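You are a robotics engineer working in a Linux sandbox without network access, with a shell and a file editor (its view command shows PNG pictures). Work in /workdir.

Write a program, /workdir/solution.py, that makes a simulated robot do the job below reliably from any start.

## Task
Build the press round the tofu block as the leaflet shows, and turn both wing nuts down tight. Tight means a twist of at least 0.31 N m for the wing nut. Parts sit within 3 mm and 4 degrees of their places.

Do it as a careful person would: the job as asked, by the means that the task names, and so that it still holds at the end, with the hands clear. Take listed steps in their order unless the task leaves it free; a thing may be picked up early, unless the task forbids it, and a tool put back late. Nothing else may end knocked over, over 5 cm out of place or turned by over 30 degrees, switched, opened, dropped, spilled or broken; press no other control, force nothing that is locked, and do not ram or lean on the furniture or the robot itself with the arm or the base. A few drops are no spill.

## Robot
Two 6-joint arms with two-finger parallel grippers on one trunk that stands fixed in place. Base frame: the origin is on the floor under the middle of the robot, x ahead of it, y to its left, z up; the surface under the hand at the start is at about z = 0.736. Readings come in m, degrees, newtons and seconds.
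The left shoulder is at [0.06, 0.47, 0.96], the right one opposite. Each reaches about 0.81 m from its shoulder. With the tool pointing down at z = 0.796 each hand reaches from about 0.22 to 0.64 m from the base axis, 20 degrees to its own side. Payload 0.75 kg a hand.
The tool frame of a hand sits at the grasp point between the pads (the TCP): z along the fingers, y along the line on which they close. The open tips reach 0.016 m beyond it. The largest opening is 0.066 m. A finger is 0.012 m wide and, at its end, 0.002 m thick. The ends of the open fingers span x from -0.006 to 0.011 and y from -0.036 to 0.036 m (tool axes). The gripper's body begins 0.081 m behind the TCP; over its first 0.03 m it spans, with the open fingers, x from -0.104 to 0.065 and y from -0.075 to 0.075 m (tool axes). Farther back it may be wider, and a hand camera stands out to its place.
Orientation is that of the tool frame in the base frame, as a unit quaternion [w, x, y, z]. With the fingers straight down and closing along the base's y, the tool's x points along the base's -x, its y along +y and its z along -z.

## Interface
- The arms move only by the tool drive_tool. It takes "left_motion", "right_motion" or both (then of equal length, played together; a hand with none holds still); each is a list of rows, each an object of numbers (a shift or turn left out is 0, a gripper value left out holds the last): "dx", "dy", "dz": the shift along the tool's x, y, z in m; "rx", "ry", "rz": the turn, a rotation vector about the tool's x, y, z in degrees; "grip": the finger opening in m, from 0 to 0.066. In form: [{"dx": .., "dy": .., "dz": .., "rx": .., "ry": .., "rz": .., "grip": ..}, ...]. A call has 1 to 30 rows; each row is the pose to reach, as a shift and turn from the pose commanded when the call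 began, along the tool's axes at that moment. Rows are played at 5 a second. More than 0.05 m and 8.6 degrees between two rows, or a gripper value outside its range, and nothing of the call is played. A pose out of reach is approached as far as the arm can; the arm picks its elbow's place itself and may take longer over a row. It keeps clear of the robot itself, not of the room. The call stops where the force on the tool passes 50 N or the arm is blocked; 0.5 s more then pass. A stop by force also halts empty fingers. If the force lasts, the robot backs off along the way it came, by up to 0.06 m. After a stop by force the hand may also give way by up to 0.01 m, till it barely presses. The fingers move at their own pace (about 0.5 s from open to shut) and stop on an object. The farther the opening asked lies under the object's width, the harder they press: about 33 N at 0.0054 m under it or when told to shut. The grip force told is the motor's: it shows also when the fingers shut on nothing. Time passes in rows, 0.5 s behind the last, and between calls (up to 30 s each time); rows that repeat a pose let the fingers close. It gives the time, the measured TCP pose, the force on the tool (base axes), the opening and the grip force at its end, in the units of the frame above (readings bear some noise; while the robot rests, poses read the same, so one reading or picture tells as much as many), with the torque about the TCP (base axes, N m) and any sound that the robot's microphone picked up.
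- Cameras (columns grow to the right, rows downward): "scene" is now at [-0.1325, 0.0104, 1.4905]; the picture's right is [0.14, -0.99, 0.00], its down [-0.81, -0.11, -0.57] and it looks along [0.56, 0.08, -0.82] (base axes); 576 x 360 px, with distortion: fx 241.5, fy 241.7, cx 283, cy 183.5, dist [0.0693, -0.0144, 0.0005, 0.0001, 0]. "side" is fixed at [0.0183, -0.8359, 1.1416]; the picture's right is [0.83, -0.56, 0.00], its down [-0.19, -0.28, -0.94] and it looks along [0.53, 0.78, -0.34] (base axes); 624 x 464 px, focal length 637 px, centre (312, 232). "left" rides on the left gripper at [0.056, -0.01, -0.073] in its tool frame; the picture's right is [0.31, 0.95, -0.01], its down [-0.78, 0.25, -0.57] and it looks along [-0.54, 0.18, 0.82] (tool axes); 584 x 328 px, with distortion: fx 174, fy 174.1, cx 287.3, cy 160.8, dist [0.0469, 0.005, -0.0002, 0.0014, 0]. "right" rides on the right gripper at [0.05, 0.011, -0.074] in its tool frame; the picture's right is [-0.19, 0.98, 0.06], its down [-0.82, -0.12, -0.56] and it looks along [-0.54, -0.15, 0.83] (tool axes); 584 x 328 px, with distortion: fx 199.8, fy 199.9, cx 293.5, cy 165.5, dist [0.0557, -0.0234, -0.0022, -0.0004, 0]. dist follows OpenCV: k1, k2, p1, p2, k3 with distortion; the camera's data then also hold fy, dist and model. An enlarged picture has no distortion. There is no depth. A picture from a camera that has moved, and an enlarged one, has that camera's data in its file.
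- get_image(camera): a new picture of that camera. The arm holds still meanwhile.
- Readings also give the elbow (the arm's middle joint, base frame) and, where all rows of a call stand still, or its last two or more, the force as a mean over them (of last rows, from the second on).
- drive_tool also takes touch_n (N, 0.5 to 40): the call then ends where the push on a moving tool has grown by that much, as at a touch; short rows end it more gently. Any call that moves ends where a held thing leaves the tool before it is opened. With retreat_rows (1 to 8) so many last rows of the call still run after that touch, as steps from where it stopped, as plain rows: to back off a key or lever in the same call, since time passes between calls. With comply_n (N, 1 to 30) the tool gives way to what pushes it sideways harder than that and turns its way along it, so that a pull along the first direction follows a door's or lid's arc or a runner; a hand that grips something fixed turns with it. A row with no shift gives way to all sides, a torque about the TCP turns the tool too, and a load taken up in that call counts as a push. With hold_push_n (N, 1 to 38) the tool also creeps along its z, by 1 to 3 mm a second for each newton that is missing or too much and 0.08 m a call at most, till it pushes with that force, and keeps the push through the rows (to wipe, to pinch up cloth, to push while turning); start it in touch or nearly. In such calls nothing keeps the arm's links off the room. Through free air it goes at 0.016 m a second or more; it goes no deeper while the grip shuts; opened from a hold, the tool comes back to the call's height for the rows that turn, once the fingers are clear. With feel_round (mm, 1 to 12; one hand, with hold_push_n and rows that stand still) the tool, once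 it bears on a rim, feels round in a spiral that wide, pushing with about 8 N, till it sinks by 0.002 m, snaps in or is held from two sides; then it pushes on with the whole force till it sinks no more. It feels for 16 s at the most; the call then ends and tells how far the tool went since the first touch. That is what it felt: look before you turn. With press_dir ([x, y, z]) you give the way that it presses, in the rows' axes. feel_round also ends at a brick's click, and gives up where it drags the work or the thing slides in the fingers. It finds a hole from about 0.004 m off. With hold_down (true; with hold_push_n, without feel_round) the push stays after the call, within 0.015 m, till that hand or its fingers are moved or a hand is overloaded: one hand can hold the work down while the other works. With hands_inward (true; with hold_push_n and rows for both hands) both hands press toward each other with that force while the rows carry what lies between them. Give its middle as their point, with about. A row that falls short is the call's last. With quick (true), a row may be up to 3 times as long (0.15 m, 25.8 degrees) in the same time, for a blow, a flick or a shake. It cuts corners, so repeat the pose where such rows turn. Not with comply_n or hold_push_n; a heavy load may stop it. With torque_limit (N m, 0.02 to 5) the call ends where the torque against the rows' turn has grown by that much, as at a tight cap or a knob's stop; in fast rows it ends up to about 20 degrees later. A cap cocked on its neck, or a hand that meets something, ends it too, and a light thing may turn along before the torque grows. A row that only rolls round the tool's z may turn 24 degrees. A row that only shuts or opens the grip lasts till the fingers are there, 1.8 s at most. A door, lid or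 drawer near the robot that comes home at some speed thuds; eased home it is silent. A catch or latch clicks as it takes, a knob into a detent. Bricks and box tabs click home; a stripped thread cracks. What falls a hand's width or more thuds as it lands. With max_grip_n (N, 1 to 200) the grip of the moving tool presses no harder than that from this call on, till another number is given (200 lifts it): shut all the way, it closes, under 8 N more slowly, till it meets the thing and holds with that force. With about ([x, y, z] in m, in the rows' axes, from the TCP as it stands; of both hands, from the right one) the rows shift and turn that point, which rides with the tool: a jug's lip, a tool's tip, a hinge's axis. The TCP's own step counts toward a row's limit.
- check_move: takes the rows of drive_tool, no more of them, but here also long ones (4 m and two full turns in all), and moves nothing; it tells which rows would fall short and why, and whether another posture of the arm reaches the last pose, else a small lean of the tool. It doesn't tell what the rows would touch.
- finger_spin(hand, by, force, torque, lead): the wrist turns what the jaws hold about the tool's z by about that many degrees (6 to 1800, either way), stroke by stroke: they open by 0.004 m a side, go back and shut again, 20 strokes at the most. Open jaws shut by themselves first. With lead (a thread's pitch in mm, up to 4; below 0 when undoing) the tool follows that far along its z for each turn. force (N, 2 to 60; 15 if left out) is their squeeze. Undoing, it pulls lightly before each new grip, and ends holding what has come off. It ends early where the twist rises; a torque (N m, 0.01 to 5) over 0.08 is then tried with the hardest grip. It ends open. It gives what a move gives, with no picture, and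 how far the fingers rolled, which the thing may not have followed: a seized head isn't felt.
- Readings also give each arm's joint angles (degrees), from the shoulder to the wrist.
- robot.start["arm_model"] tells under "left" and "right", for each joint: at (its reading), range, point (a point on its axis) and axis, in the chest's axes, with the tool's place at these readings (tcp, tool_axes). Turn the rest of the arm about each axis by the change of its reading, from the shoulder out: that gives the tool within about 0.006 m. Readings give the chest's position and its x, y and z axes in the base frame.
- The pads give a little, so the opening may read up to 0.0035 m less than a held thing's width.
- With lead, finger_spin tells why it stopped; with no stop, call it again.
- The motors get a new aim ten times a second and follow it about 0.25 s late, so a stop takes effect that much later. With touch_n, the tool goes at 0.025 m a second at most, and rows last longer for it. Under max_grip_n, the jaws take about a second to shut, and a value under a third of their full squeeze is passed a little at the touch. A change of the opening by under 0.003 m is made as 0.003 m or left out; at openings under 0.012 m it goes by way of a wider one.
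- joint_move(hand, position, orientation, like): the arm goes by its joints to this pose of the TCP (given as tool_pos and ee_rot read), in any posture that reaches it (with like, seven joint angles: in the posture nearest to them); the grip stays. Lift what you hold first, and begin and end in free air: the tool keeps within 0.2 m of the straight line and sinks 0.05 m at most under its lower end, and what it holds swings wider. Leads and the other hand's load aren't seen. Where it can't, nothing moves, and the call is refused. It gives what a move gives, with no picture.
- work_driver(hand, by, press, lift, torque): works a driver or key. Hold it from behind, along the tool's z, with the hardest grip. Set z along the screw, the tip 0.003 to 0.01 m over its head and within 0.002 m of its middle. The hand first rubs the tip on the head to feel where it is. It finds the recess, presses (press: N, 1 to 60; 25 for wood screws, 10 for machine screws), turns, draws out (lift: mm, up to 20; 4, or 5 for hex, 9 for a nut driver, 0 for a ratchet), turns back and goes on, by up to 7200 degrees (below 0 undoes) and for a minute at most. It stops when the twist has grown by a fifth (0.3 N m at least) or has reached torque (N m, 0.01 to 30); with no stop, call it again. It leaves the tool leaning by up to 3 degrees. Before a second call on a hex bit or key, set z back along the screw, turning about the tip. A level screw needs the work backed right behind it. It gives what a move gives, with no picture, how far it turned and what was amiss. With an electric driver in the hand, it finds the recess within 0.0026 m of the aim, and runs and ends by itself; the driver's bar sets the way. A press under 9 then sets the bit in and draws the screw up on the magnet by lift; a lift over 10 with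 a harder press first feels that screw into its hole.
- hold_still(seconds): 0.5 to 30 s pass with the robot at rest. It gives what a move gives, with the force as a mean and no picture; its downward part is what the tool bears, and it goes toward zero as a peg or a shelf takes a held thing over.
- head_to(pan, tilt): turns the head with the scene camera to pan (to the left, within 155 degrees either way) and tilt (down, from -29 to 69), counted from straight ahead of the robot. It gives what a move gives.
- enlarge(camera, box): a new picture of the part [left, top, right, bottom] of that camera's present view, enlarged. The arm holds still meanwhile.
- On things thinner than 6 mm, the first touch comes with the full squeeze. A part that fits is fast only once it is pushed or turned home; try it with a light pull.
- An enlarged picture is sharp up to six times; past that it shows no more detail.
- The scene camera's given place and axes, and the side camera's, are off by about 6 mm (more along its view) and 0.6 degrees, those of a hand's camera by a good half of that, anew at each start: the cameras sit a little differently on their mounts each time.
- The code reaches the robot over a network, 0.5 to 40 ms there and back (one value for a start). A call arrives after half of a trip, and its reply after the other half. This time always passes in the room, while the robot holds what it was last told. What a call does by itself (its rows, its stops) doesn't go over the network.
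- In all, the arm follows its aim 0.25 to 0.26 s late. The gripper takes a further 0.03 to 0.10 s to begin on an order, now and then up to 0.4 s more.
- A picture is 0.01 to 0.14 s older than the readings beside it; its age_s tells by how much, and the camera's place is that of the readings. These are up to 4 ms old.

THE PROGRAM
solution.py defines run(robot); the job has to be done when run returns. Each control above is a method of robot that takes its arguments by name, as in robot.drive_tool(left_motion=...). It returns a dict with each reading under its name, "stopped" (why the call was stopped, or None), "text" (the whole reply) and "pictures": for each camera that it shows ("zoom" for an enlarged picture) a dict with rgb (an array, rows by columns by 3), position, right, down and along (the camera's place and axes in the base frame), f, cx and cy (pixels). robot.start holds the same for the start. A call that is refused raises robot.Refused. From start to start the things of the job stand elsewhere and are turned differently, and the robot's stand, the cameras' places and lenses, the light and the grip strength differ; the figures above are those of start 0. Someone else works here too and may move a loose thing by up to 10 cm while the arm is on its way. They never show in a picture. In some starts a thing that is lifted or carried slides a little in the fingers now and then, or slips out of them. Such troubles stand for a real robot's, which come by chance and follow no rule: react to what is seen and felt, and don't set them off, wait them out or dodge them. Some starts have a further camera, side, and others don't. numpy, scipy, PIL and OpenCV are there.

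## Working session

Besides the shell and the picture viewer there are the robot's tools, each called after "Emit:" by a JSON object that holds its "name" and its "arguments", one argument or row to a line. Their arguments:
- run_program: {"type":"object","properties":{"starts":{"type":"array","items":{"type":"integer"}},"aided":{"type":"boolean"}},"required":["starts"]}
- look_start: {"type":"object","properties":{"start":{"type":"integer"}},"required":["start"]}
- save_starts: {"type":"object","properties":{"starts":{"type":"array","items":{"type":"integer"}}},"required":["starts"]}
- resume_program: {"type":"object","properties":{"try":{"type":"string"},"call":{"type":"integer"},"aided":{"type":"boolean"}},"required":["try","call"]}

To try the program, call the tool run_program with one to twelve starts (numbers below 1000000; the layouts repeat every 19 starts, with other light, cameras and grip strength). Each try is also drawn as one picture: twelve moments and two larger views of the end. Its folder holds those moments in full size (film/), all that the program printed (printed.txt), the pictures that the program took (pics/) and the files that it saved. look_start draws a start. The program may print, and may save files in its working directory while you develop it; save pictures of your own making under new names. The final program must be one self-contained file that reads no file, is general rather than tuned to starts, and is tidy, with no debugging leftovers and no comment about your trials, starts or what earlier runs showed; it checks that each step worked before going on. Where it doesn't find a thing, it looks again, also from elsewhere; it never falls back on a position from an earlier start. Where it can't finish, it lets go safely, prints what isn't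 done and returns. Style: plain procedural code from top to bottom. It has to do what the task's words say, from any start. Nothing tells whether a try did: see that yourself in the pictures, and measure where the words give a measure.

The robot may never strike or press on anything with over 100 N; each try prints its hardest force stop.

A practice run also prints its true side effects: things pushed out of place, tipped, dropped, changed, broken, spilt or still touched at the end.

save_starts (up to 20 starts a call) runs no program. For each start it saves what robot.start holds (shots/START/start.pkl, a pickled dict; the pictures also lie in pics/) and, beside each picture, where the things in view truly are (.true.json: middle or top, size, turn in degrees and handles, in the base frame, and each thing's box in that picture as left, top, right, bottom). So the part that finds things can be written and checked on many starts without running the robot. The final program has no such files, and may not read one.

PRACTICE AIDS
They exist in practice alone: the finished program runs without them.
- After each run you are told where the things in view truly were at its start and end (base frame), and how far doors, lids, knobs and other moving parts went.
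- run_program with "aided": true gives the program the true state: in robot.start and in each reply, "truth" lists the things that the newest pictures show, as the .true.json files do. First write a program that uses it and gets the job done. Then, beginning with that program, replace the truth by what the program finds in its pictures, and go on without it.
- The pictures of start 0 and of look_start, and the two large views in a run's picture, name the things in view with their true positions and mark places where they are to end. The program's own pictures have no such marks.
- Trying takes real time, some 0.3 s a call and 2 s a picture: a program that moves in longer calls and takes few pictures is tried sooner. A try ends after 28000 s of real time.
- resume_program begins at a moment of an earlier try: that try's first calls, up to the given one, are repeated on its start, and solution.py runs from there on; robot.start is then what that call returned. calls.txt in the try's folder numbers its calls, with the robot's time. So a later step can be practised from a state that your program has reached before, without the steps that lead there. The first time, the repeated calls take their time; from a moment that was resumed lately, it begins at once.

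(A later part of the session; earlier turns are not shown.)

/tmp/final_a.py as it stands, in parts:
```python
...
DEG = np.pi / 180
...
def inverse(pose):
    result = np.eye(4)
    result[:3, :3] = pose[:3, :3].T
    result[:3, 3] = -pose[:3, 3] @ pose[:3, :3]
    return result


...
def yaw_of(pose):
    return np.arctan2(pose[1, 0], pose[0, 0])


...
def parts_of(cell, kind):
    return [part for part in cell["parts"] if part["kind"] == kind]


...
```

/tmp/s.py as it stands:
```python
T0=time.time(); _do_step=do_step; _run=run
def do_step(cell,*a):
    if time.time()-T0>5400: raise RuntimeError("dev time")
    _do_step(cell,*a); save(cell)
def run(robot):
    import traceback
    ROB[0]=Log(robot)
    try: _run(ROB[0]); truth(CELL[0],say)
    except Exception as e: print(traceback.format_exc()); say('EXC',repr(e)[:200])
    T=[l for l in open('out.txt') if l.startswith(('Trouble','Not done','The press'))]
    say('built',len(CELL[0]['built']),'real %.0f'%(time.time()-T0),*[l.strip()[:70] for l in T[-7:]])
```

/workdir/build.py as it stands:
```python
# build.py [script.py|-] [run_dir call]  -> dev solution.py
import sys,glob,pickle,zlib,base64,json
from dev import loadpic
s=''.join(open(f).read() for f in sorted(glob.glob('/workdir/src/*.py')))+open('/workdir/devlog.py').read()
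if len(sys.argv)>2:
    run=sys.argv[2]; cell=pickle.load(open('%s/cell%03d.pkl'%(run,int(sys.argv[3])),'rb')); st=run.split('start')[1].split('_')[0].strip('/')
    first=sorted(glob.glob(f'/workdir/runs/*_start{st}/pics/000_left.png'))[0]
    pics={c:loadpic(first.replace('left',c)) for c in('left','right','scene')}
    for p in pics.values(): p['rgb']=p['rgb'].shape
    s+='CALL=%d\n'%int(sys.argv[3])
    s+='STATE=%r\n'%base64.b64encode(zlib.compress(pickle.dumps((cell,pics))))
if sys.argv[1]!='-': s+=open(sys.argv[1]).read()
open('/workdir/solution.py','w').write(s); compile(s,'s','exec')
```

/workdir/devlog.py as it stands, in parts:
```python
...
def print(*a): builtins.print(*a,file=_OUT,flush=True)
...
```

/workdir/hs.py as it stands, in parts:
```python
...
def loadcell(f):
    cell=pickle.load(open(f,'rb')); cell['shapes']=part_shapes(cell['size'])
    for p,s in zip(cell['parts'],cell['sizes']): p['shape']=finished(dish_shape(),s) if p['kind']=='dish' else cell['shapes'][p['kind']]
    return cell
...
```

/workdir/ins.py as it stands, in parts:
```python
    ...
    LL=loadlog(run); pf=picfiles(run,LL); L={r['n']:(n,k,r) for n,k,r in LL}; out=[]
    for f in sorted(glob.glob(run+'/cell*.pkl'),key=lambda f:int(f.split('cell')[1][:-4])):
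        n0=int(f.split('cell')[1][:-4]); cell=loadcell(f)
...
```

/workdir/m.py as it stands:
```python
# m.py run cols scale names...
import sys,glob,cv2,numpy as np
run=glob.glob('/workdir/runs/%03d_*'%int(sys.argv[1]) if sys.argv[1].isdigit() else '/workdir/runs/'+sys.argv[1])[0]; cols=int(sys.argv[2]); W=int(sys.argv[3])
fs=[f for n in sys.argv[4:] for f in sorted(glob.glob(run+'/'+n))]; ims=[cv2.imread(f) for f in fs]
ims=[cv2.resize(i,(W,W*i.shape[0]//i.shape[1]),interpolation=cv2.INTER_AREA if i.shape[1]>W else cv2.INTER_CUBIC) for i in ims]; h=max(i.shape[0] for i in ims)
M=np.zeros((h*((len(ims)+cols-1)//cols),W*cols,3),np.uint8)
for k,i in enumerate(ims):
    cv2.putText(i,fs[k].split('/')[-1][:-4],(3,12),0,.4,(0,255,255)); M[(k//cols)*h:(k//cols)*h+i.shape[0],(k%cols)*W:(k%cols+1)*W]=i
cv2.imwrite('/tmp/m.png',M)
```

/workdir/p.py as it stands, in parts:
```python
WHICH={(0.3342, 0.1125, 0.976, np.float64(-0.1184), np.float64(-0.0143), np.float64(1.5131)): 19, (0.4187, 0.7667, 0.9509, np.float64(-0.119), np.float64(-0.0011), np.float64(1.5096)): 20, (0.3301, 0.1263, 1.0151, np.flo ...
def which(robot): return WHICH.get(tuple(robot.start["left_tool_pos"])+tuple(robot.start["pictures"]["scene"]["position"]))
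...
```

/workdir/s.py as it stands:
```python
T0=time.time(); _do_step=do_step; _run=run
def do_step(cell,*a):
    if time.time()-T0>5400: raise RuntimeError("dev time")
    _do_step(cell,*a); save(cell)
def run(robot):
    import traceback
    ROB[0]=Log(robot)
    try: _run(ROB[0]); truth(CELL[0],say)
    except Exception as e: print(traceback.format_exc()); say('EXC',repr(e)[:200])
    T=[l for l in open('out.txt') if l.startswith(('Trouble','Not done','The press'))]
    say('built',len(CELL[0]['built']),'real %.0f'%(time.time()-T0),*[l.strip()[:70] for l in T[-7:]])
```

```bash
cd /workdir && cat src/g_look.py
```

```text
# ---------------------------------------------------------------- looking

PART_COUNTS = {"tofu": 1, "wide side": 2, "plate": 1, "narrow side": 2, "bar": 1, "wide end": 2, "narrow end": 2,
               "collar": 2, "nut": 2}
REVERSIBLE = ("tofu", "wide side", "wide end", "bar", "collar")
UPPER_ARM_SHAPE, FOREARM_SHAPE = box_shape((-35, -45, 0), (95, 45, 335)), box_shape((-32, -35, -310), (32, 35, 25))


def hand_body(arm, margin=1.5 * MM):
    return dict(shape=gripper_shape(arm["opening"], arm["mount"][:3, 3]), pose=hand_pose(arm), margin=margin)


def finger_body(arm):
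    body = hand_body(arm, 0.8 * MM)
    body["shape"]["solids"] = body["shape"]["solids"][:4]
    return body


def arm_bodies(cell):
    bodies = []
    for arm in cell["arms"]:
        frames = twist(arm["error"][WHOLE], MIDDLE) @ arm_frames(arm, arm["joints"])
        bodies += [hand_body(arm, 3 * MM), dict(shape=UPPER_ARM_SHAPE, pose=frames[1]),
                   dict(shape=FOREARM_SHAPE, pose=frames[3])]
    return bodies


def enlarged(cell, name, pose, points):
    """An enlarged picture in which that camera, at that pose, shows these points."""
    picture = cell["robot"].start["pictures"][name]
    whole = np.array(picture["rgb"].shape[1::-1])
    pixels = project(dict(pose=pose, f=picture["f"], centre=(picture["cx"], picture["cy"])), points)[0]
    size = whole * np.clip((np.ptp(pixels, axis=0) / whole).max(), 1 / 6, 0.98)
    corner = np.clip((pixels.min(0) + pixels.max(0) - size) / 2, 0, whole - size)
    return cell["robot"].enlarge(camera=name, box=np.r_[corner, corner + size].astype(int).tolist())["pictures"]["zoom"]


def scene_view(cell, points):
    pose = cell["scene"]["pose"]
    picture = enlarged(cell, "scene", pose, points)
    return make_view(picture, cell["scene"]["grey"], pose, arm_bodies(cell), cell["parts"])


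def hand_view(cell, arm, points=None):
    side, pose = arm["side"], hand_pose(arm) @ arm["mount"]
    if points is None:
        picture = cell["robot"].get_image(camera=side)["pictures"][side]
    else:
        picture = enlarged(cell, side, pose, points)
    return dict(make_view(picture, arm["grey"], pose, [finger_body(arm)], cell["parts"]), joints=arm["joints"])


def table_views(cell):
    return [scene_view(cell, box_corners((NEAR, y - 0.3, TABLE), (FAR, y + 0.3, TABLE + 0.03))) for y in (-0.3, 0, 0.3)]


def fit_hand(arm, own_views, other_views, bodies, freedoms, others=()):
    """A fit in which the hand may be elsewhere than thought. Gives the tool's pose and the doubt about it."""
    joints = own_views[0]["joints"]
    tool = dict(pose=true_pose(arm, joints))
    riders = [tool] + [body for body in bodies if body is arm["held"]]
    for view in own_views:
        view["pose"], view["hiding"][0]["pose"] = tool["pose"] @ arm["mount"], tool["pose"]
        riders += [view, view["hiding"][0]]
    effects = error_effects(arm, joints)
    free = freedom(riders, tool["pose"][:3, 3], effects @ arm["doubt"] @ effects.T)
    fit(own_views + other_views, bodies, [free] + freedoms, others)
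    return tool["pose"], free["doubt"]


def resize(cell, size):
    cell.update(size=size, shapes=part_shapes(size))
    for part in cell["parts"]:
        part["shape"] = cell["shapes"][part["kind"]]


def find_base(cell, views):
    """Finds the base; how far off it seems tells the size of all the parts."""
    eye = cell["scene"]["pose"][:3, 3]
    found = []
    for size in np.arange(0.93, 1.14, 0.05) * MM:
        for base in search(views[1:2], part_shapes(size)["base"], 0, [], 1):
            fit(views, [base], [freedom([base], base["pose"][:3, 3], [0.02, 0.01, 0.02, 0, 0, DEG])])
            factor = (eye[2] - TABLE) / (eye[2] - base["pose"][2, 3])
            base["pose"][:3, 3] = eye + (base["pose"][:3, 3] - eye) * factor
            found.append(dict(base, kind="base", size=size * factor))
    cell["base"] = max(found, key=lambda base: base["match"], default=dict(match=0))
    if cell["base"]["match"] < 0.7:
        raise Failed("the base was not found")
    cell["parts"] = [cell["base"]]
    resize(cell, cell["base"]["size"])


def missing_kinds(cell):
    return [kind for kind, count in PART_COUNTS.items() for _ in range(count - len(parts_of(cell, kind)))]


def standing_height(kind):
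    return DISH_FLOOR * MM if kind == "tofu" else 0


def find_standing_parts(cell, views):
    for kind in missing_kinds(cell):
        found = search(views, cell["shapes"][kind], standing_height(kind), cell["parts"], 6)
        if found and found[0]["match"] > 0.86:
            cell["parts"].append(dict(found[0], kind=kind))
        if not found or found[0]["match"] < 0.9: print('  search', kind, [('%.2f' % f['match'], (f['pose'][:3, 3] / MM).round()) for f in found[:2]])  # DEV


def find_dish(cell, near):
    """Finds the dish and its size near that pose by its edges and blue area, unless it shows better where it was."""
    known = parts_of(cell, "dish")
    cell["parts"] = [part for part in cell["parts"] if not among(part, known)]
    pose = level_pose(np.r_[near[:2, 3], TABLE], yaw_of(near))
    view = scene_view(cell, pose[:3, 3] + Z * 0.02 + ring_ways(8) * 0.11)
    dishes = [dict(kind="dish", shape=finished(dish_shape(), size), pose=pose)
              for size in np.arange(0.91, 1.14, 0.02) * MM]
    for dish in dishes:
        fit([view], [dish], [sliding(dish, 8 * MM, 5 * DEG)], cell["parts"])
    print('  dish', [round(d['match'], 2) for d in known + dishes])
    blue = (view["paints"][..., BLUE] - 0.65) * ~covered_by(view, cell["parts"])
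    best = max(known + dishes, key=lambda dish: dish["match"] * max(blue[covered_by(view, [dish])].sum(), 1))
    best.update({"home": dish["home"] for dish in known if "home" in dish})
    cell["parts"].append(best)


def parts_of(cell, kind):
    return [part for part in cell["parts"] if part["kind"] == kind]


def forget_part(cell, part):
    cell["parts"] = [other for other in cell["parts"] if other is not part]


def press_parts(cell):
    return [cell["base"]] + cell["built"]


def frame_parts(cell):
    """The boards and the plate, which can slide on the base together."""
    return cell["built"][1:10]


def loose_parts(cell):
    return [part for part in cell["parts"] if not among(part, press_parts(cell))]


def covered(cell, part):
    """Whether the part lies so deep under the plate that too little of it shows to measure it."""
    return part["kind"] in ("tofu", "narrow side") and not free_places(cell, "plate")


def lookout_joints(arm):
    """High poses from which a hand's camera sees its side of the table."""
    side = np.sign(arm["shoulder"][1])
    poses = []
    for x, y, tilt, aside, spin in ((0.42, 0.33, 0, 0, -130), (0.58, 0.33, 15, 15, -60), (0.52, 0.18, 20, -20, 0),
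                                    (0.42, 0.08, 25, 15, 70), (0.36, 0.17, 0, -10, 140)):
        bearing = np.arctan2(side * y - arm["shoulder"][1], x - arm["shoulder"][0])
        poses.append(level_pose((x, side * y, TABLE + 0.21), bearing) @ turn(np.r_[aside, -tilt, 0] * DEG)
                     @ turn(Y * np.pi) @ turn(-Z * side * spin * DEG))
    return joints_for(arm, np.array(poses))


def relearn(arm, sightings, stretch):
    forget_error(arm, slice(None))
    forget_error(arm, STRETCH, stretch)
    for view, free in sightings:
        tool = view["pose"] @ inverse(arm["mount"])
        learn_error(arm, view["joints"], tool, free["doubt"])
        forget_error(arm, LOCAL)


def find_mount(arm, views):
    """Finds where the hand's camera truly sits by the outline of the fingers; their dark inner edges are evened out."""
    darkest = np.float32([0.48, -np.inf, -np.inf])
    on_tool = [dict(view, pose=arm["mount"], hiding=[], tones=np.maximum(view["tones"], darkest)) for view in views]
    fingers = dict(finger_body(arm), pose=np.eye(4), margin=0)
    fit(on_tool, [fingers], [freedom(on_tool, arm["mount"][:3, 3], [3.5 * MM] * 3 + [0.25 * DEG] * 3)])
    if fingers["match"] < 0.35:
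        raise Failed(f"the {arm['side']} hand's camera does not show its fingers")
    arm["mount"] = on_tool[0]["pose"]


def calibrate(cell, scene_views):
    """Finds where the cameras truly sit, how the arms err, and how large the parts truly are."""
    parts, sightings = cell["parts"], []
    for arm in cell["arms"]:
        views = []
        for joints in lookout_joints(arm):
            follow(cell, [(arm, [joints])], 0.045)
            views.append(hand_view(cell, arm))
        park(cell)
        find_mount(arm, views)
        good = []
        for least, view in itertools.product((0.7, 0.55, 0.45), views):
            if not among(view, good):
                tool, doubt = fit_hand(arm, [view], [], parts, [])
                if view["match"] > least:
                    learn_error(arm, view["joints"], tool, doubt)
                    forget_error(arm, LOCAL, 4)
                    good.append(view)
        if len(good) < 3:
            raise Failed(f"the {arm['side']} hand's camera did not find the parts")
        sightings.append([(view, freedom([view] + view["hiding"], view["hiding"][0]["pose"][:3, 3],
                                         [2 * MM] * 3 + [0.5 * DEG] * 3)) for view in good])
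    head = freedom(scene_views + [cell["scene"]], cell["base"]["pose"][:3, 3], [2 * MM] * 3 + [0.6 * DEG] * 3)
    hands = [free for own in sightings for _, free in own]
    fit(scene_views + [view for own in sightings for view, _ in own], parts,
        [head] + hands + [sliding(part, 2 * MM, 2 * DEG) for part in parts[1:]], rounds=4, guess=False)
    for arm, own in zip(cell["arms"], sightings):
        relearn(arm, own, 1)
    factor = 1 / (1 + np.mean([arm["error"][STRETCH] for arm in cell["arms"]]))
    for thing in parts + scene_views + [cell["scene"]] + [view for own in sightings for view, _ in own]:
        thing["pose"] = stretched(thing["pose"], factor)
    resize(cell, cell["size"] * factor)
    for arm, own in zip(cell["arms"], sightings):
        relearn(arm, own, 0.2)


def survey(cell, pan):
    """Finds the parts and gets to know the robot's errors, with the head turned so many degrees to the left."""
    robot = cell["robot"]
    for arm in cell["arms"]:
        forget_error(arm, slice(None))
        take_command(cell, arm)
    follow(cell, [(arm, [parked_joints(arm)]) for arm in cell["arms"]], 0.045)
    robot.head_to(pan=pan, tilt=50)
    picture = robot.get_image(camera="scene")["pictures"]["scene"]
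    cell.update(parts=[], scene=dict(pose=camera_pose(picture), grey=table_grey(picture)))
    views = table_views(cell)
    find_base(cell, views)
    find_standing_parts(cell, views)
    calibrate(cell, views)
    robot_frame = twist(np.mean([arm["error"][WHOLE] for arm in cell["arms"]], 0), MIDDLE)
    cell["front"] = carry_points(robot_frame, (0.225, 0, TABLE)) * [1, 1, 0] + Z * TABLE
    cell["fixtures"] = [dict(shape=box_shape((-400, -700, 0), corner), pose=shift(cell["front"]))
                        for corner in ((5, 700, 15), (-44, 700, 140))]
    review(cell)


def set_poses(bodies, poses):
    for body, pose in zip(bodies, poses):
        body["pose"] = pose


def wider_and_wider(members):
    """Yields how widely to search. A long part is also tried farther along, since its long edges suit anywhere."""
    yield from (1, 4)
    for slide in (-0.035, 0.035) * int(members[0]["shape"]["span"] > 0.04):
        motion = shift(slide * members[0]["pose"][:3, 0])
        set_poses(members, [motion @ member["pose"] for member in members])
        yield 4


def look(cell, arm, target, spread, axes=np.eye(3), about=None):
    """Fits the hand, the target and the parts round it to new pictures. Tells whether the target was there.

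    spread is how far the target is likely to have shifted and turned, along these axes and about that point.
    """
    middle, base = centre_of(target), cell["base"]
    radius = max(target["shape"]["span"] + 0.03, 0.06)
    frame = middle + ring_ways(8) * radius
    own = [hand_view(cell, arm)] + ([hand_view(cell, arm, middle + ring_ways(8) * 0.045)] if radius < 0.07 else [])
    scene = scene_view(cell, np.r_[frame + Z * 0.02, frame - Z * 0.06])
    near = [part for part in cell["parts"] if length(centre_of(part) - middle) < 0.15 + part["shape"]["span"]]
    press, before = press_parts(cell), [part["pose"] for part in cell["parts"]]
    best, members = dict(match=0.62, poses=before), press if target is base else [target]
    for factor in wider_and_wider(members):
        freedoms = [sliding(part, 0.5 * MM, 0.4 * DEG) for part in near
                    if not (among(part, [target, base]) or covered(cell, part))]
        if target is not base:
            freedoms += [freedom(group, base["pose"][:3, 3], share * np.r_[1.5 * MM, 1.5 * MM, 0, 0, 0, 0.6 * DEG])
                         for group, share in ((press, factor), (frame_parts(cell), 0.5)) if group]
        freedoms.append(freedom(members, middle if about is None else about, factor * np.array(spread), axes))
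        hand = fit_hand(arm, own, [scene], near, freedoms, [part for part in cell["parts"] if not among(part, near)])
        margin = 0.05 if factor == 1 else 0.03 + 5 / max(target["seen"], 1)
        if target["seen"] > 12 and target["match"] > best["match"] + margin:
            best = dict(match=target["match"], hand=hand, poses=[
                part["pose"] if part["match"] > 0.6 or among(part, press) else pose
                for part, pose in zip(cell["parts"], before)])
        set_poses(cell["parts"], before)
        if best["match"] > 0.88:
            break
    set_poses(cell["parts"], best["poses"])
    target["match"] = best["match"]
    if "hand" in best:
        learn_error(arm, arm["joints"], *best["hand"])
    return "hand" in best


def refit(cell, views, members, far, angle):
    """Fits parts that slide together, widening the search where needed. Tells whether the first of them was there."""
    lead, before = members[0], [part["pose"] for part in members]
    best = dict(match=0.7, poses=before)
    for factor in wider_and_wider(members):
        fit(views, members, [freedom(members, lead["pose"][:3, 3], factor * np.r_[far, far, 0, 0, 0, angle])],
            [part for part in cell["parts"] if not among(part, members)])
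        if lead["match"] > best["match"] + 0.05 or lead["seen"] < 8:
            best = dict(match=lead["match"], poses=[part["pose"] for part in members])
        set_poses(members, before)
        if best["match"] > 0.9:
            break
    set_poses(members, best["poses"])
    lead["match"] = best["match"]
    return best["poses"] is not before


def refit_press(cell, views):
    """Fits the press as a whole and, if that suits it badly, base and frame apart. Tells whether it was there."""
    if refit(cell, views, press_parts(cell), 2 * MM, 1.5 * DEG) and cell["base"]["match"] > 0.85:
        return True
    print('  BASE APART', cell["base"]["match"])
    if frame_parts(cell):
        refit(cell, views, frame_parts(cell)[::-1], 2 * MM, 1.5 * DEG)
    return refit(cell, views, [cell["base"]], 2 * MM, 1.5 * DEG)


def find_press_again(cell, views):
    base, press = cell["base"], press_parts(cell)
    for found in search(views, base["shape"], 0, loose_parts(cell), 4):
        motion = turned_like(found["pose"], base["pose"]) @ inverse(base["pose"])
        set_poses(press, [motion @ part["pose"] for part in press])
        if refit_press(cell, views):
            return
    raise Failed("the base was not found")


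def viewpoints(cell, arm, spot, count):
    """Joints for poses, well apart, in which the hand points at the spot from some way off and has a free view."""
    poses = pinch_poses(spot, *combinations(range(0, 360, 30), (20, 38, 55), [0], (0, 90, 180, 270))) @ shift(-Z * 0.2)
    hidden = first_hits(spot, (poses @ arm["mount"])[:, :3, 3], cell["parts"])[0] < 1
    costs = hand_costs(arm, poses, OPEN, obstacles(cell), 0.03) + 2 * poses[:, 2, 2] + 5 * hidden
    costs[poses[:, 0, 3] - HAND * poses[:, 0, 2] < 0.2] = np.inf
    chosen = []
    while len(chosen) < count and np.isfinite(costs.min()):
        chosen.append(poses[costs.argmin()])
        costs += 6 * ramp(np.linalg.norm((poses - chosen[-1])[:, :3, 3], axis=1), 0.2, 0)
    return [joints_for(arm, pose) for pose in chosen]


def views_round(cell, arm, spot, radius, count):
    """Views of all within the radius of that spot, by the hand's camera from so many sides."""
    park(cell, arm)
    arm["grip"], views = OPEN, []
    for joints in viewpoints(cell, arm, spot, count):
        travel(cell, arm, joints)
        view = hand_view(cell, arm)
        tool, doubt = fit_hand(arm, [view], [], cell["parts"], [])
        if view["match"] > 0.7:
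            learn_error(arm, arm["joints"], tool, doubt)
        views.append(hand_view(cell, arm, spot + ring_ways(8) * radius))
    return views


def sweep_views(cell, arm):
    """Views by the hand's camera that cover its side of the table."""
    side = np.sign(arm["shoulder"][1])
    return [view for x, y in ((0.52, 0.06), (0.62, 0.35), (0.38, 0.48), (0.34, 0.2))
            for view in views_round(cell, arm, np.r_[x, side * y, TABLE + 0.01], 0.25, 1)]


def with_changes(cell, view):
    return dict(view, changed=changed_pixels(view, cell["press view"])) if "press view" in cell else view


def likely_spots(cell, shape, views, checked):
    """Up to three new points on the table where the views seem to show this shape, standing or lying.

    Far ones count less, since the leaflet there has pictures of the parts.
    """
    guesses = [guess for view in views for roll in (0, 90 * DEG)
               for guess in level_guesses(view, shape, 0, roll, cell["parts"])]
    spots = []
    for _, pose in sorted(guesses, key=lambda guess: 0.4 * ramp(guess[1][0, 3], 0.74, 0.79) - guess[0]):
        spot = centre_of(dict(shape=shape, pose=pose))
        if all(length(spot - other) > 0.7 * shape["span"] + 0.015 for other in spots + checked):
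            spots.append(spot)
    return spots[:3]


def plainest_pose(kind, shape, pose):
    """Of the poses that look alike, the most upright one; a collar's x is level."""
    if kind in REVERSIBLE and pose[2, 2] < 0:
        pose = pose @ turn(X * np.pi, Z * shape["top"] / 2)
    if kind == "collar":
        pose = pose @ turn(Z * np.arctan2(-pose[2, 0], pose[2, 1]))
    standing = level_pose(np.r_[centre_of(dict(shape=shape, pose=pose))[:2], TABLE], yaw_of(pose))
    return standing if abs(carry_points(standing - pose, shape["corners"])).max() < 2 * MM else pose


def find_near(cell, kind, spot):
    """Looks at that spot from several sides for a part that may lie anyhow. Tells whether it was there."""
    shape, known = cell["shapes"][kind], cell["parts"]
    radius = shape["span"] + 0.05
    park(cell)
    views = [with_changes(cell, scene_view(cell, spot + ring_ways(8) * radius))]
    views += views_round(cell, cell["arms"][int(spot[1] < 0)], spot, radius, 3)
    found = tumbled_search(views, shape, spot, known) + search(views, shape, standing_height(kind), known, 3)
    for part in sorted(found, key=lambda part: -part["merit"]):
        print('  near', kind, '%.2f/%d' % (part["match"], part["seen"]), (centre_of(part) - Z * TABLE) / MM, Rotation.from_matrix(part["pose"][:3, :3]).as_euler('ZYX') / DEG) if part["merit"] == max(p["merit"] for p in found) else None
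        if part["match"] > 0.75 and part["seen"] > 30 and gaps(shape, [part["pose"]], known)[0] > -4 * MM:
            cell["parts"].append(dict(part, kind=kind, pose=plainest_pose(kind, shape, part["pose"])))
            return True
    return False


def find_lost(cell, kind):
    """Looks for a part with the head's camera, and then with each hand's."""
    checked = []
    for arm in [None] + cell["arms"]:
        park(cell)
        views = sweep_views(cell, arm) if arm else [with_changes(cell, view) for view in table_views(cell)]
        spots = likely_spots(cell, cell["shapes"][kind], views, checked)
        if any(find_near(cell, kind, spot) for spot in spots):
            break
        checked += spots
    park(cell)


def review(cell):
    """Looks over the table with the arms away, and finds again whatever is not where it was thought to be."""
    park(cell)
    views, press = table_views(cell), press_parts(cell)
    if not refit_press(cell, views):
        find_press_again(cell, views)
    loose = loose_parts(cell)  # DEV
    before = [part["pose"] for part in loose]  # DEV
    cell["parts"] = press + [part for part in loose_parts(cell)
                             if refit(cell, views, [part], 3 * MM, 3 * DEG) or part["kind"] == "dish"]
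    print('  review', *['%s %.2f %s%s' % (p['kind'], p['match'], (difference(b, p['pose']) / U6)[[0, 1, 5]], '' if among(p, cell['parts']) else ' LOST') for p, b in zip(loose, before) if p['match'] < .88 or length(difference(b, p['pose'])[:3]) > 1.5 * MM])
    dish_known = parts_of(cell, "tofu") and parts_of(cell, "dish")
    for kind in missing_kinds(cell):
        find_lost(cell, kind)
    if parts_of(cell, "tofu") and not dish_known:
        find_dish(cell, parts_of(cell, "tofu")[0]["pose"])
```

```bash
cd /workdir && sed 's/    if time.time()-T0>5400: raise RuntimeError("dev time")/    if a[0]=="narrow side": raise RuntimeError("dev stop")/' s.py > s2.py && python build.py s2.py && cat hs.py | head -20; cat o.sh
```

```text
# hs.py glob : nut start heights: truth vs hand cameras vs head camera
import sys,re,glob,pickle,os
from dev import loadlog,loadpic,picfiles
exec(''.join(open(f).read() for f in sorted(glob.glob('/workdir/src/*.py'))))
z=lambda t:(t['foot_top_z'][0]+t['foot_top_z'][1]+t['centre'][2])/3*1e3
def loadcell(f):
    cell=pickle.load(open(f,'rb')); cell['shapes']=part_shapes(cell['size'])
    for p,s in zip(cell['parts'],cell['sizes']): p['shape']=finished(dish_shape(),s) if p['kind']=='dish' else cell['shapes'][p['kind']]
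    return cell
if __name__=='__main__':
  E=[]
  for run in sorted(glob.glob('runs/'+sys.argv[1])):
    lines=open(run+'/out.txt').read().split('\n'); k=[i for i,l in enumerate(lines) if l.startswith('  STROKE')]
    if not k: continue
    n0=[int(l.split()[1]) for l in lines[:k[0]] if 'checkpoint' in l][-1]; cell=loadcell(run+'/cell%03d.pkl'%n0); size=cell['size']*1e3
    LL=loadlog(run); L={r['n']:r for n,kw,r in LL}; K={r['n']:(n,kw) for n,kw,r in LL}; nuts=built_nuts(cell); tr=[[],[]]; own=[[],[]]
    for l in lines:
        m=re.match(r'\s+\[(\d+)\] look',l)
        if m: n=int(m[1])
        if l.startswith('  STROKE') and 'twirl' in l:
# o.sh run_start [from-pattern-call] : condensed out.txt
sed -e 's/views [0-9. ]*hand \[[^]]*\]//' -e 's/  */ /g' -e 's/\[ /[/g' -e 's/\. / /g' -e 's/np.True_/slide/;s/np.False_/carry/;s/array//' runs/$1/out.txt | cut -c1-${W:-170}
```

Emit:
{"name": "run_program", "arguments": {
  "starts": [29,32],
  "aided": true
}}

```text
start 29: the program ran to its end; ended at 174 s after 92 calls; force stops 0; side effects: none; picture: runs/047_start29/film.png
truly, at the start (base frame, m): press base middle [0.472, -0.052, 0.817], turned -98.0 degrees; tofu block middle [0.672, -0.08, 0.768], turned 94.0 degrees; narrow side board middle [0.422, 0.201, 0.753], turned -109.0 degrees; narrow side board middle [0.48, 0.222, 0.753], turned -90.0 degrees; wide end board middle [0.471, -0.232, 0.764], turned 9.0 degrees; wide end board middle [0.466, -0.267, 0.764], turned 2.0 degrees; wide side board middle [0.557, 0.189, 0.764], turned -62.0 degrees; wide side board middle [0.635, 0.194, 0.764], turned -90.0 degrees; narrow end board middle [0.562, -0.327, 0.753], turned -8.0 degrees; narrow end board middle [0.435, -0.393,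 0.753], turned 15.0 degrees; pressing plate middle [0.684, -0.242, 0.761], turned -84.0 degrees; cross bar middle [0.696, 0.25, 0.752], turned -82.0 degrees; press collar middle [0.578, 0.349, 0.748], turned -81.0 degrees; press collar middle [0.549, 0.432, 0.748], turned -125.0 degrees; wing nut middle [0.577, -0.407, 0.753], turned -70.0 degrees; wing nut middle [0.677, -0.363, 0.753], turned -103.0 degrees
truly, at the end (base frame, m): press base middle [0.35, -0.034, 0.817], turned -90.0 degrees; tofu block middle [0.672, -0.08, 0.768], turned 94.0 degrees; narrow side board middle [0.422, 0.201, 0.753], turned -109.0 degrees; narrow side board middle [0.48, 0.222, 0.753], turned -90.0 degrees; wide end board middle [0.471, -0.232, 0.764], turned 9.0 degrees; wide end board middle [0.466, -0.267, 0.764], turned 2.0 degrees; wide side board middle [0.557, 0.189, 0.764], turned -62.0 degrees; wide side board middle [0.635, 0.194, 0.764], turned -90.0 degrees; narrow end board middle [0.562, -0.327, 0.753], turned -8.0 degrees; narrow end board middle [0.435, -0.393, 0.753], turned 15.0 degrees; pressing plate middle [0.684, -0.242, 0.761], turned -84.0 degrees; cross bar middle [0.696, 0.25, 0.752], turned -82.0 degrees; press collar middle [0.578, 0.349, 0.748], turned -81.0 degrees; press collar middle [0.549, 0.432, 0.748], turned -125.0 degrees; wing nut middle [0.577, -0.407, 0.753], turned -70.0 degrees; wing nut middle [0.677, -0.363, 0.753], turned -103.0 degrees
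   TRUE yaw -90.0
built 0 real 188 Trouble: the dish has shifted. Trouble: no tofu is found where a hand can take it. Trouble: no tofu is found where a hand can take it. Trouble: no tofu is found where a hand can take it. Trouble: no tofu is found where a hand can take it. Trouble: no tofu is found where a hand can take it. Not done: tofu, narrow side, wide end, wide side, narrow end, plate, b

start 32: the program ran to its end; ended at 273 s after 136 calls; force stops 0; side effects: none; picture: runs/047_start32/film.png
truly, at the start (base frame, m): press base middle [0.489, -0.04, 0.813], turned -99.0 degrees; tofu block middle [0.704, -0.099, 0.771], turned 97.0 degrees; narrow side board middle [0.369, 0.066, 0.757], turned -61.0 degrees; narrow side board middle [0.48, 0.195, 0.757], turned -125.0 degrees; wide end board middle [0.597, -0.202, 0.767], turned 16.0 degrees; wide end board middle [0.425, -0.282, 0.767], turned 0.0 degrees; wide side board middle [0.573, 0.209, 0.767], turned -80.0 degrees; wide side board middle [0.607, 0.206, 0.767], turned -78.0 degrees; narrow end board middle [0.511, -0.334, 0.757], turned -13.0 degrees; narrow end board middle [0.44, -0.232, 0.757], turned 1.0 degrees; pressing plate middle [0.709, -0.248, 0.764], turned -101.0 degrees; cross bar middle [0.672, 0.166, 0.756], turned -96.0 degrees; press collar middle [0.679, 0.321, 0.753], turned -76.0 degrees; press collar middle [0.492, 0.37, 0.753], turned -61.0 degrees; wing nut middle [0.516, -0.444, 0.757], turned -43.0 degrees; wing nut middle [0.636, -0.356, 0.757], turned -78.0 degrees
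truly, at the end (base frame, m): press base middle [0.347, -0.035, 0.813], turned -90.0 degrees; tofu block middle [0.347, -0.035, 0.791], turned 90.0 degrees; narrow side board middle [0.373, 0.178, 0.757], turned -60.0 degrees; narrow side board middle [0.48, 0.195, 0.757], turned -125.0 degrees; wide end board middle [0.597, -0.202, 0.767], turned 16.0 degrees; wide end board middle [0.425, -0.282, 0.767], turned 0.0 degrees; wide side board middle [0.573, 0.209, 0.767], turned -80.0 degrees; wide side board middle [0.607, 0.206, 0.767], turned -78.0 degrees; narrow end board middle [0.511, -0.334, 0.757], turned -13.0 degrees; narrow end board middle [0.44, -0.232, 0.757], turned 1.0 degrees; pressing plate middle [0.709, -0.248, 0.764], turned -101.0 degrees; cross bar middle [0.672, 0.166, 0.756], turned -96.0 degrees; press collar middle [0.679, 0.321, 0.753], turned -76.0 degrees; press collar middle [0.492, 0.37, 0.753], turned -61.0 degrees; wing nut middle [0.516, -0.444, 0.757], turned -43.0 degrees; wing nut middle [0.636, -0.356, 0.757], turned -78.0 degrees
EXC RuntimeError('dev stop')
built 1 real 235
```

```bash
cd /workdir && cp /tmp/final_a.py solution.py; W=170 ./o.sh 047_start29 | head -40; echo; W=170 ./o.sh 047_start32 | head -50; sed -n 1,200p src/b_shapes.py | grep -n -A12 "def dish_shape"
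```

```text
 search wide side [('0.89', ([652., 191., 736.])), ('0.59', array([827., -157., 736.]))]
 review
 dish [0.74, 0.66, 0.73, 0.81, 0.83, 0.76, 0.58, 0.6, 0.59, 0.54, 0.78, 0.78]
 TRUE yaw -98.0
 checkpoint 35
 [38] look base m 0.91/508 moved [-0.2 -0 0 0 0 -0 ]
 [43] look base m 0.95/456 moved [0.5 -0 0 0 0 -0.2]
 [52] look base m 0.97/447 moved [-0.5 0 0 0 0 0.2]
 TRUE yaw -90.0
 checkpoint 53
 INSPECT
PLAN dish 11.6 right at [-54 38 7.] tilt 24 lean -22 w3 o13 (slide, ([-98.5, 8.8, 0 , 0 , 0 , -45 ]))
 [60] look dish m 0.73/105 moved [0.2 2.3 0 0 0 1.5]
 [60] look dish m 0.71/117 moved [3.3 -0.2 0 0 0 -2 ]
 [60] look dish m 0.65/139 moved [-2.8 21.6 0 0 0 3.4]
 [60] look dish m 0.80/107 moved [3.7 -34.1 0 0 0 -1.6]
Trouble: the dish has shifted.
 review dish 0.82 [5.4 -0.9 0.3]
 INSPECT
Trouble: no tofu is found where a hand can take it.
 review dish 0.82 [0.6 0 0.3]
 INSPECT
Trouble: no tofu is found where a hand can take it.
 review dish 0.82 [0.1 -0 -0 ]
 INSPECT
Trouble: no tofu is found where a hand can take it.
 review dish 0.82 [-0 -0 -0.]
 INSPECT
Trouble: no tofu is found where a hand can take it.
 review dish 0.82 [-0.1 -0 -0 ]
 INSPECT
Trouble: no tofu is found where a hand can take it.
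Not done: tofu, narrow side, wide end, wide side, narrow end, plate, bar, collar, nut, tightening.
 TRUE yaw -90.0
built 0 real 188 Trouble: the dish has shifted Trouble: no tofu is found where a hand can take it Trouble: no tofu is found where a hand can take it Trouble: no tofu is f

 search wide side [('0.87', ([585., 209., 736.])), ('0.63', array([638., -202., 736.]))]
 review
 dish [0.79, 0.8, 0.75, 0.94, 0.93, 0.99, 0.75, 0.72, 0.64, 0.78, 0.75, 0.67]
 TRUE yaw -99.0
 checkpoint 35
ASIDE narrow side 0.33638512722081665
 [38] look narrow side m 0.95/212 moved [-0.5 0.4 0 0 0 -0.1]
 centre [0.2 -2.2 1.1 -0 0.1 -0.1] 2.2
 centre [0.2 0.1 1.1 0.6 0.1 -0.2] 0.4
 sink 1.7 [-0.1 0.6 0.7 0.1 -0.3 -0.1]
 centre [-0.1 0.6 0.7 0.1 -0.3 -0.1] 0.7
 pick miss [0.1 -0.6 -0.7 -0.1 0.3 0.1] opening 10.399999999999999 of 11.266158794328899
 opened 36.5
 review dish 0.94 [-4.2 -0.6 -0.5]
 [54] look base m 0.96/492 moved [-0.2 0 0 0 0 0 ]
 [59] look base m 0.96/498 moved [1 -0.2 0 0 0 -0.6]
 [69] look base m 0.97/492 moved [0.2 0 0 0 0 -0.5]
 TRUE yaw -90.0
 checkpoint 70
 INSPECT
PLAN dish 8.7 right at [-28 39 8.] tilt 24 lean -22 w3 o13 (slide, ([-179.1, 35.2, 0 , 0 , 0 , -30 ]))
 [77] look dish m 0.91/139 moved [3.4 0.3 0 0 0 0.1]
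 centre [1.2 1.1 2 -0.1 -0.3 -0.2] 1.7
 centre [0.5 -0.2 1.4 -0.6 -0.2 0 ] 0.7
 sink 3.3 [-0.1 -0.5 1.9 -0.5 0.1 -0.2]
 sink 0.8 [-0.1 -0.5 0.3 -0.6 0.1 -0.2]
 centre [-0.1 -0.5 0.3 -0.6 0.1 -0.2] 0.6
 pick miss [0.1 0.5 -0.3 0.6 -0.1 0.2] opening 3.0 of 3.0300000000000007
 opened 18.9
 review tofu 0.99 [-0.1 -6.5 -6.1] dish 0.92 [-0.4 -5.1 -4.8]
PLAN tofu 0.4 right at [0 0 11.] tilt 12 lean 0 w47 o66 
 [96] look tofu m 0.96/180 moved [-0.3 0.3 0 0 0 -0.3]
 centre [-0.9 0.4 -1.2 0 -0.2 -0.1] 1.0
 sink 4.7 [0.7 0.6 6.7 -0.1 -0.5 -0.1]
 sink 2.5 [-2.6 -1.7 0.4 -0.8 0.4 0.2]
 centre [-2.6 -1.7 0.4 -0.8 0.4 0.2] 3.4
 centre [0.1 0.2 1 -0.2 -0.3 0.1] 0.3
 grip 41.300000000000004 3.9
 grip 41.300000000000004 4.3
 grip 41.300000000000004 3.7
 grip 41.300000000000004 4.3
 grip 39.199999999999996 7.2
 grip 39.199999999999996 7.1
 grip 39.199999999999996 7.4
 pick miss [-0.1 -0.2 -1 0.2 0.3 -0.1] opening 39.199999999999996 of 46.942328309703754
 [111] look tofu m 0.91/189 moved [1 1.6 -0.5 -0.2 -0.4 -0.1]
 aim (0, 0, 26, 0) 0.0
 [114] look tofu m 0.93/171 moved [-0 0.1 0.2 0.1 0.1 0.1]
 centre [1 -0.1 1.9 0 -0.3 0 ] 1.2
 [117] look tofu m 0.90/171 moved [0 0 -0 -0.1 -0.2 -0 ]
130:def dish_shape():
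131-    shape = new_shape()
132-    add_solid(shape, box_corners((-69, -37, 0), (69, 37, DISH_FLOOR)), BLUE)
133-    for out, along, far, half in ((X, Y, 72.5, 31), (-X, Y, 72.5, 31), (Y, X, 40.5, 63), (-Y, X, 40.5, 63)):
134-        a, b = out * far + along * half, out * far - along * half
135-        add_line(shape, a + 8 * Z, b + 8 * Z, out, Z, 1.0, BLUE)
136-        add_line(shape, a - 2 * out, b - 2 * out, out, -Z, 1.0, BLUE, 0.5)
137-        add_line(shape, a + 8 * Z - 3 * out, b + 8 * Z - 3 * out, -out, Z, 0.5, BLUE, 0.5)
138-        add_solid(shape, box_corners(b - 3 * out - 5 * along, a + 5 * along + 8 * Z), BLUE)
139-    return shape
140-
141-
142-def tofu_shape(wide):
```

```bash
cd /workdir && export PYTHONPATH=$PYTHONPATH:/workdir && ls runs/047_start29/ runs/047_start29/pics | tr '\n' ' ' | head -c 1800; python m.py 047_start29 1 1100 look060_0.jpg look060_1.jpg
```

```text
runs/047_start29/: calls.txt cell035.pkl cell053.pkl film film.png log.pkl look038_0.jpg look038_1.jpg look043_0.jpg look043_1.jpg look052_0.jpg look052_1.jpg look060_0.jpg look060_1.jpg out.txt pics printed.txt solution.py  runs/047_start29/pics: 000_left.json 000_left.png 000_right.json 000_right.png 000_scene.json 000_scene.png 000_side.json 000_side.png 006_scene.json 006_scene.png 007_zoom.json 007_zoom.png 008_zoom.json 008_zoom.png 009_zoom.json 009_zoom.png 012_left.json 012_left.png 014_left.json 014_left.png 017_left.json 017_left.png 019_left.json 019_left.png 022_left.json 022_left.png 027_right.json 027_right.png 029_right.json 029_right.png 032_right.json 032_right.png 034_right.json 034_right.png 037_right.json 037_right.png 040_zoom.json 040_zoom.png 041_zoom.json 041_zoom.png 042_zoom.json 042_zoom.png 043_zoom.json 043_zoom.png 044_scene.json 044_scene.png 047_left.json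 047_left.png 048_zoom.json 048_zoom.png 054_right.json 054_right.png 055_zoom.json 055_zoom.png 065_right.json 065_right.png 066_zoom.json 066_zoom.png 067_scene.json 067_scene.png 071_zoom.json 071_zoom.png 072_zoom.json 072_zoom.png 075_right.json 075_right.png 076_zoom.json 076_zoom.png 078_zoom.json 078_zoom.png 079_zoom.json 079_zoom.png 080_zoom.json 080_zoom.png 081_zoom.json 081_zoom.png 083_zoom.json 083_zoom.png 084_zoom.json 084_zoom.png 085_zoom.json 085_zoom.png 086_zoom.json 086_zoom.png 087_zoom.json 087_zoom.png 088_zoom.json 088_zoom.png 089_zoom.json 089_zoom.png 090_zoom.json 090_zoom.png 091_zoom.json 091_zoom.png 092_zoom.json 092_zoom.png 093_zoom.json 093_zoom.png 094_zoom.json 094_zoom.png 096_zoom.json 096_zoom.png 097_zoom.json 097_zoom.png 098_zoom.json 098_zoom.png 099_zoom.json 099_zoom.png 100_zoom.json 100_zoom.png 101_zoom.json 101_zoom.png 102_zoom.json 
```

View /tmp/m.png

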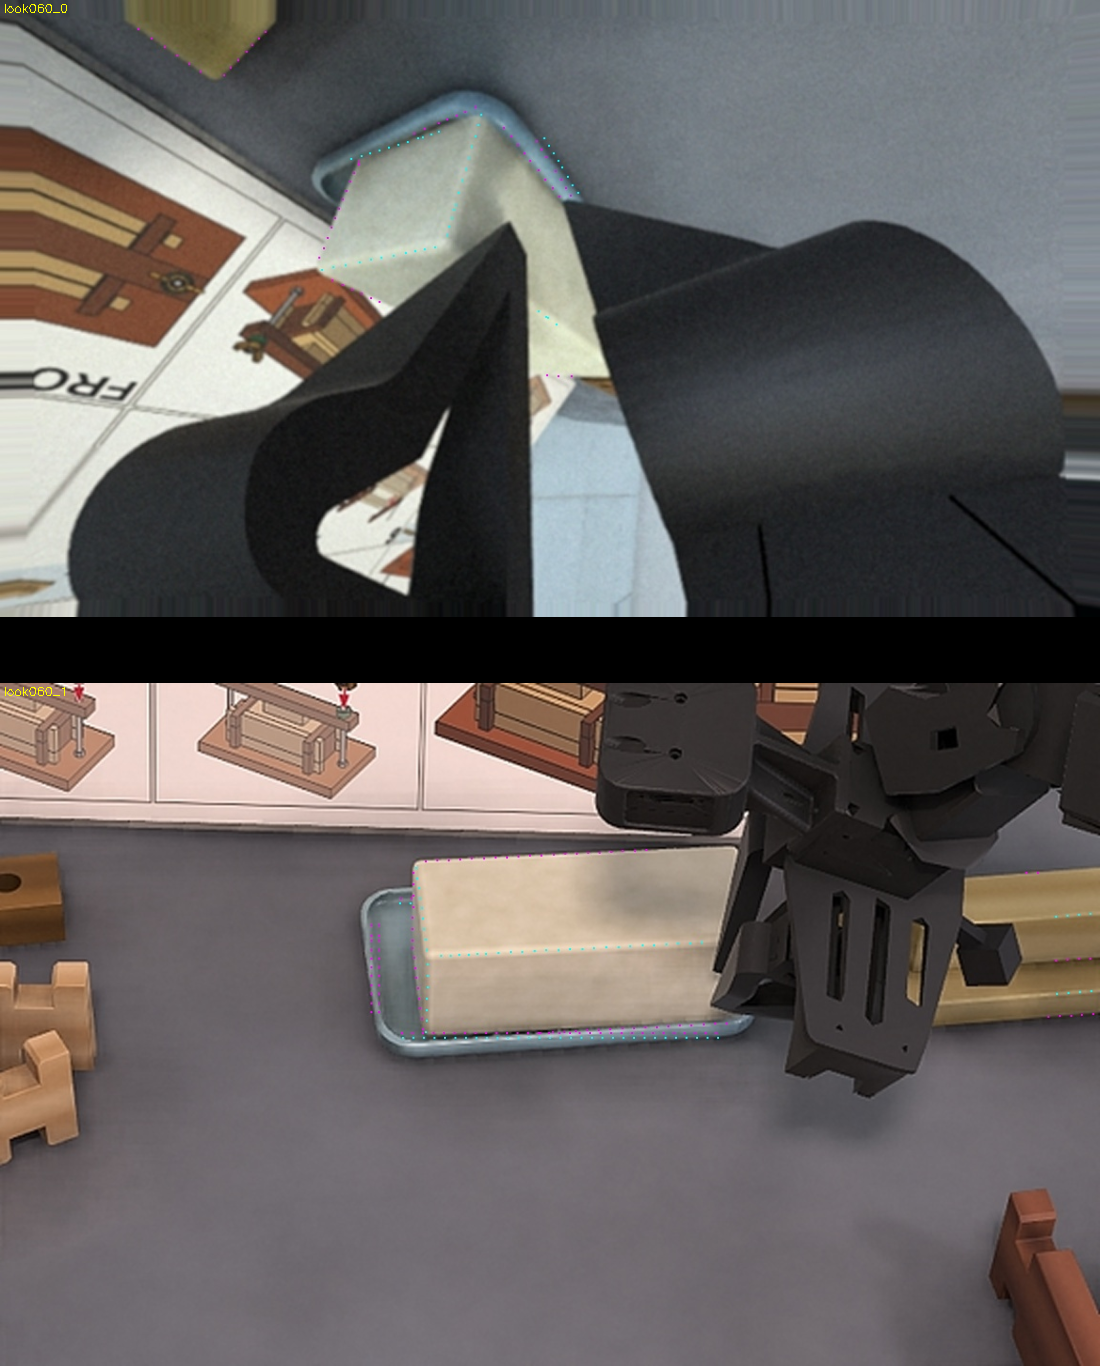

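```bash
cd /workdir && export PYTHONPATH=$PYTHONPATH:/workdir && cat dev.py | head -40; cat > /tmp/a.py <<'EOF'
from hs import *
for run in sorted(glob.glob('runs/044*')+glob.glob('runs/047*')):
    L=[eval(l.strip()[5:].replace('np.float64','')) for l in open(run+'/out.txt') if l.startswith('  dish [')]
    fs=sorted(glob.glob(run+'/cell*.pkl'),key=lambda f:int(re.findall(r'cell(\d+)',f)[0])); c=loadcell(fs[0]); e=loadcell(fs[-1])
    d=parts_of(c,'dish')[0]; t=parts_of(c,'tofu')[0]; d2=parts_of(e,'dish')[0]
    print(run[5:],int(run.split('start')[1])%19,'size %.3f'%(c['size']*1e3),'dish %.2f (%.2f) later %.2f (%.2f)'%(d['shape']['size']*1e3,max(L[0]),d2['shape']['size']*1e3,max(L[-1])),'tofu in dish',((inverse(d['pose'])@t['pose'])[:2,3]*1e3).round(1),round(yaw_of(inverse(d['pose'])@t['pose'])/DEG,1))
EOF
python /tmp/a.py; sed -n 142,150p src/b_shapes.py; grep -n "DISH_FLOOR" src/b_shapes.py | head -2
```

```text
import pickle, numpy as np, json, glob, os
from PIL import Image
def loadlog(run):
    out=[]
    with open(f'{run}/log.pkl','rb') as f:
        while True:
            try: out.append(pickle.load(f))
            except EOFError: break
    return out
def loadpic(path):
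    p=json.load(open(path.replace('.png','.json')))
    p={k:(np.array(v) if isinstance(v,list) else v) for k,v in p.items()}
    p['rgb']=np.array(Image.open(path).convert('RGB')); return p
import cv2
def loadsrc(*names):
    G={}
    exec(compile(''.join(open(f).read() for f in sorted(glob.glob('/workdir/src/*.py')) if not names or os.path.basename(f)[0] in names),'SRC','exec'),G)
    return G
NAME={'press base':'base','tofu block':'tofu','narrow side board':'narrow side','wide side board':'wide side','narrow end board':'narrow end','wide end board':'wide end','pressing plate':'plate','cross bar':'bar','press collar':'collar','wing nut':'nut'}
def overlay(G,view,bodies,others=(),up=2,crop=None):
    im=cv2.resize(view['rgb'],None,fx=up,fy=up,interpolation=cv2.INTER_CUBIC)
    s=G['visible_samples'](view,list(bodies),list(others)+view.get('hiding',[]),4)
    for p,c in zip(s['pixel'],s['crease']):
        q=((p+0.5)*up-0.5).round().astype(int)
        im[max(q[1],0):q[1]+1+(up>1),max(q[0],0):q[0]+1+(up>1)]=(0,255,255) if c else (255,0,255)
    return im
def montage(ims,cols,path):
    h=max(i.shape[0] for i in ims); w=max(i.shape[1] for i in ims)
    M=np.zeros((h*((len(ims)+cols-1)//cols),w*cols,3),np.uint8)
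    for k,i in enumerate(ims): M[(k//cols)*h:(k//cols)*h+i.shape[0],(k%cols)*w:(k%cols)*w+i.shape[1]]=i
    Image.fromarray(M).save(path)
def picfiles(run,LL=None):
    fs=sorted((f for f in glob.glob(run+'/pics/*.png') if '/000_' not in f[len(run):]),key=lambda f:int(os.path.basename(f).split('_')[0]))
    return dict(zip([r['n'] for n,k,r in (LL or loadlog(run)) if n in('enlarge','get_image')],fs))
044_start215 6 size 0.999 dish 0.97 (0.82) later 0.99 (0.82) tofu in dish [-5.4  1.4] -2.0
044_start216 7 size 1.036 dish 1.09 (1.00) later 1.05 (1.00) tofu in dish [6.9 8.4] 1.5
044_start217 8 size 1.001 dish 0.99 (0.96) later 0.99 (0.98) tofu in dish [10.6  5.2] -0.6
044_start228 0 size 1.029 dish 1.03 (0.96) later 1.03 (0.99) tofu in dish [7.9 3.5] 6.3
044_start229 1 size 1.001 dish 1.03 (0.99) later 1.03 (0.98) tofu in dish [-1.2 -1.5] -0.2
044_start230 2 size 0.963 dish 1.01 (0.93) later 1.01 (1.00) tofu in dish [5.1 7.2] -5.7
044_start231 3 size 1.027 dish 0.99 (0.98) later 1.01 (0.98) tofu in dish [-0.2  0.3] -3.9
044_start232 4 size 1.051 dish 1.03 (0.94) later 1.03 (1.00) tofu in dish [  0.  -13.9] -0.3
044_start233 5 size 1.010 dish 1.01 (0.99) later 1.01 (0.94) tofu in dish [ -1.9 -10.7] -0.4
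044_start234 6 size 0.994 dish 0.99 (0.81) later 0.99 (0.84) tofu in dish [-6.5  1.4] 0.6
044_start235 7 size 1.039 dish 1.07 (0.97) later 1.07 (0.97) tofu in dish [5.2 7.5] 2.3
044_start236 8 size 1.000 dish 0.99 (0.91) later 0.99 (0.96) tofu in dish [11.3  3.1] -1.9
047_start29 10 size 1.084 dish 0.97 (0.83) later 0.97 (0.83) tofu in dish [-7.9  2.1] 3.0
047_start32 13 size 0.939 dish 1.01 (0.99) later 1.01 (0.99) tofu in dish [ -5.8 -11.6] 1.6
def tofu_shape(wide):
    shape = new_shape()
    add_block(shape, 114, wide, 0, TOFU, 2.5, WHITE)
    return shape


def part_shapes(size):
    shapes = {kind: new_shape() for kind in ("base", "plate", "bar", "collar", "nut", "tofu guard", "bar guard")}
    shapes["tofu"] = tofu_shape(50)
11:WING_SPAN, WING, DISH_FLOOR, TIP = 42, 3.7, 4, 16
132:    add_solid(shape, box_corners((-69, -37, 0), (69, 37, DISH_FLOOR)), BLUE)
```

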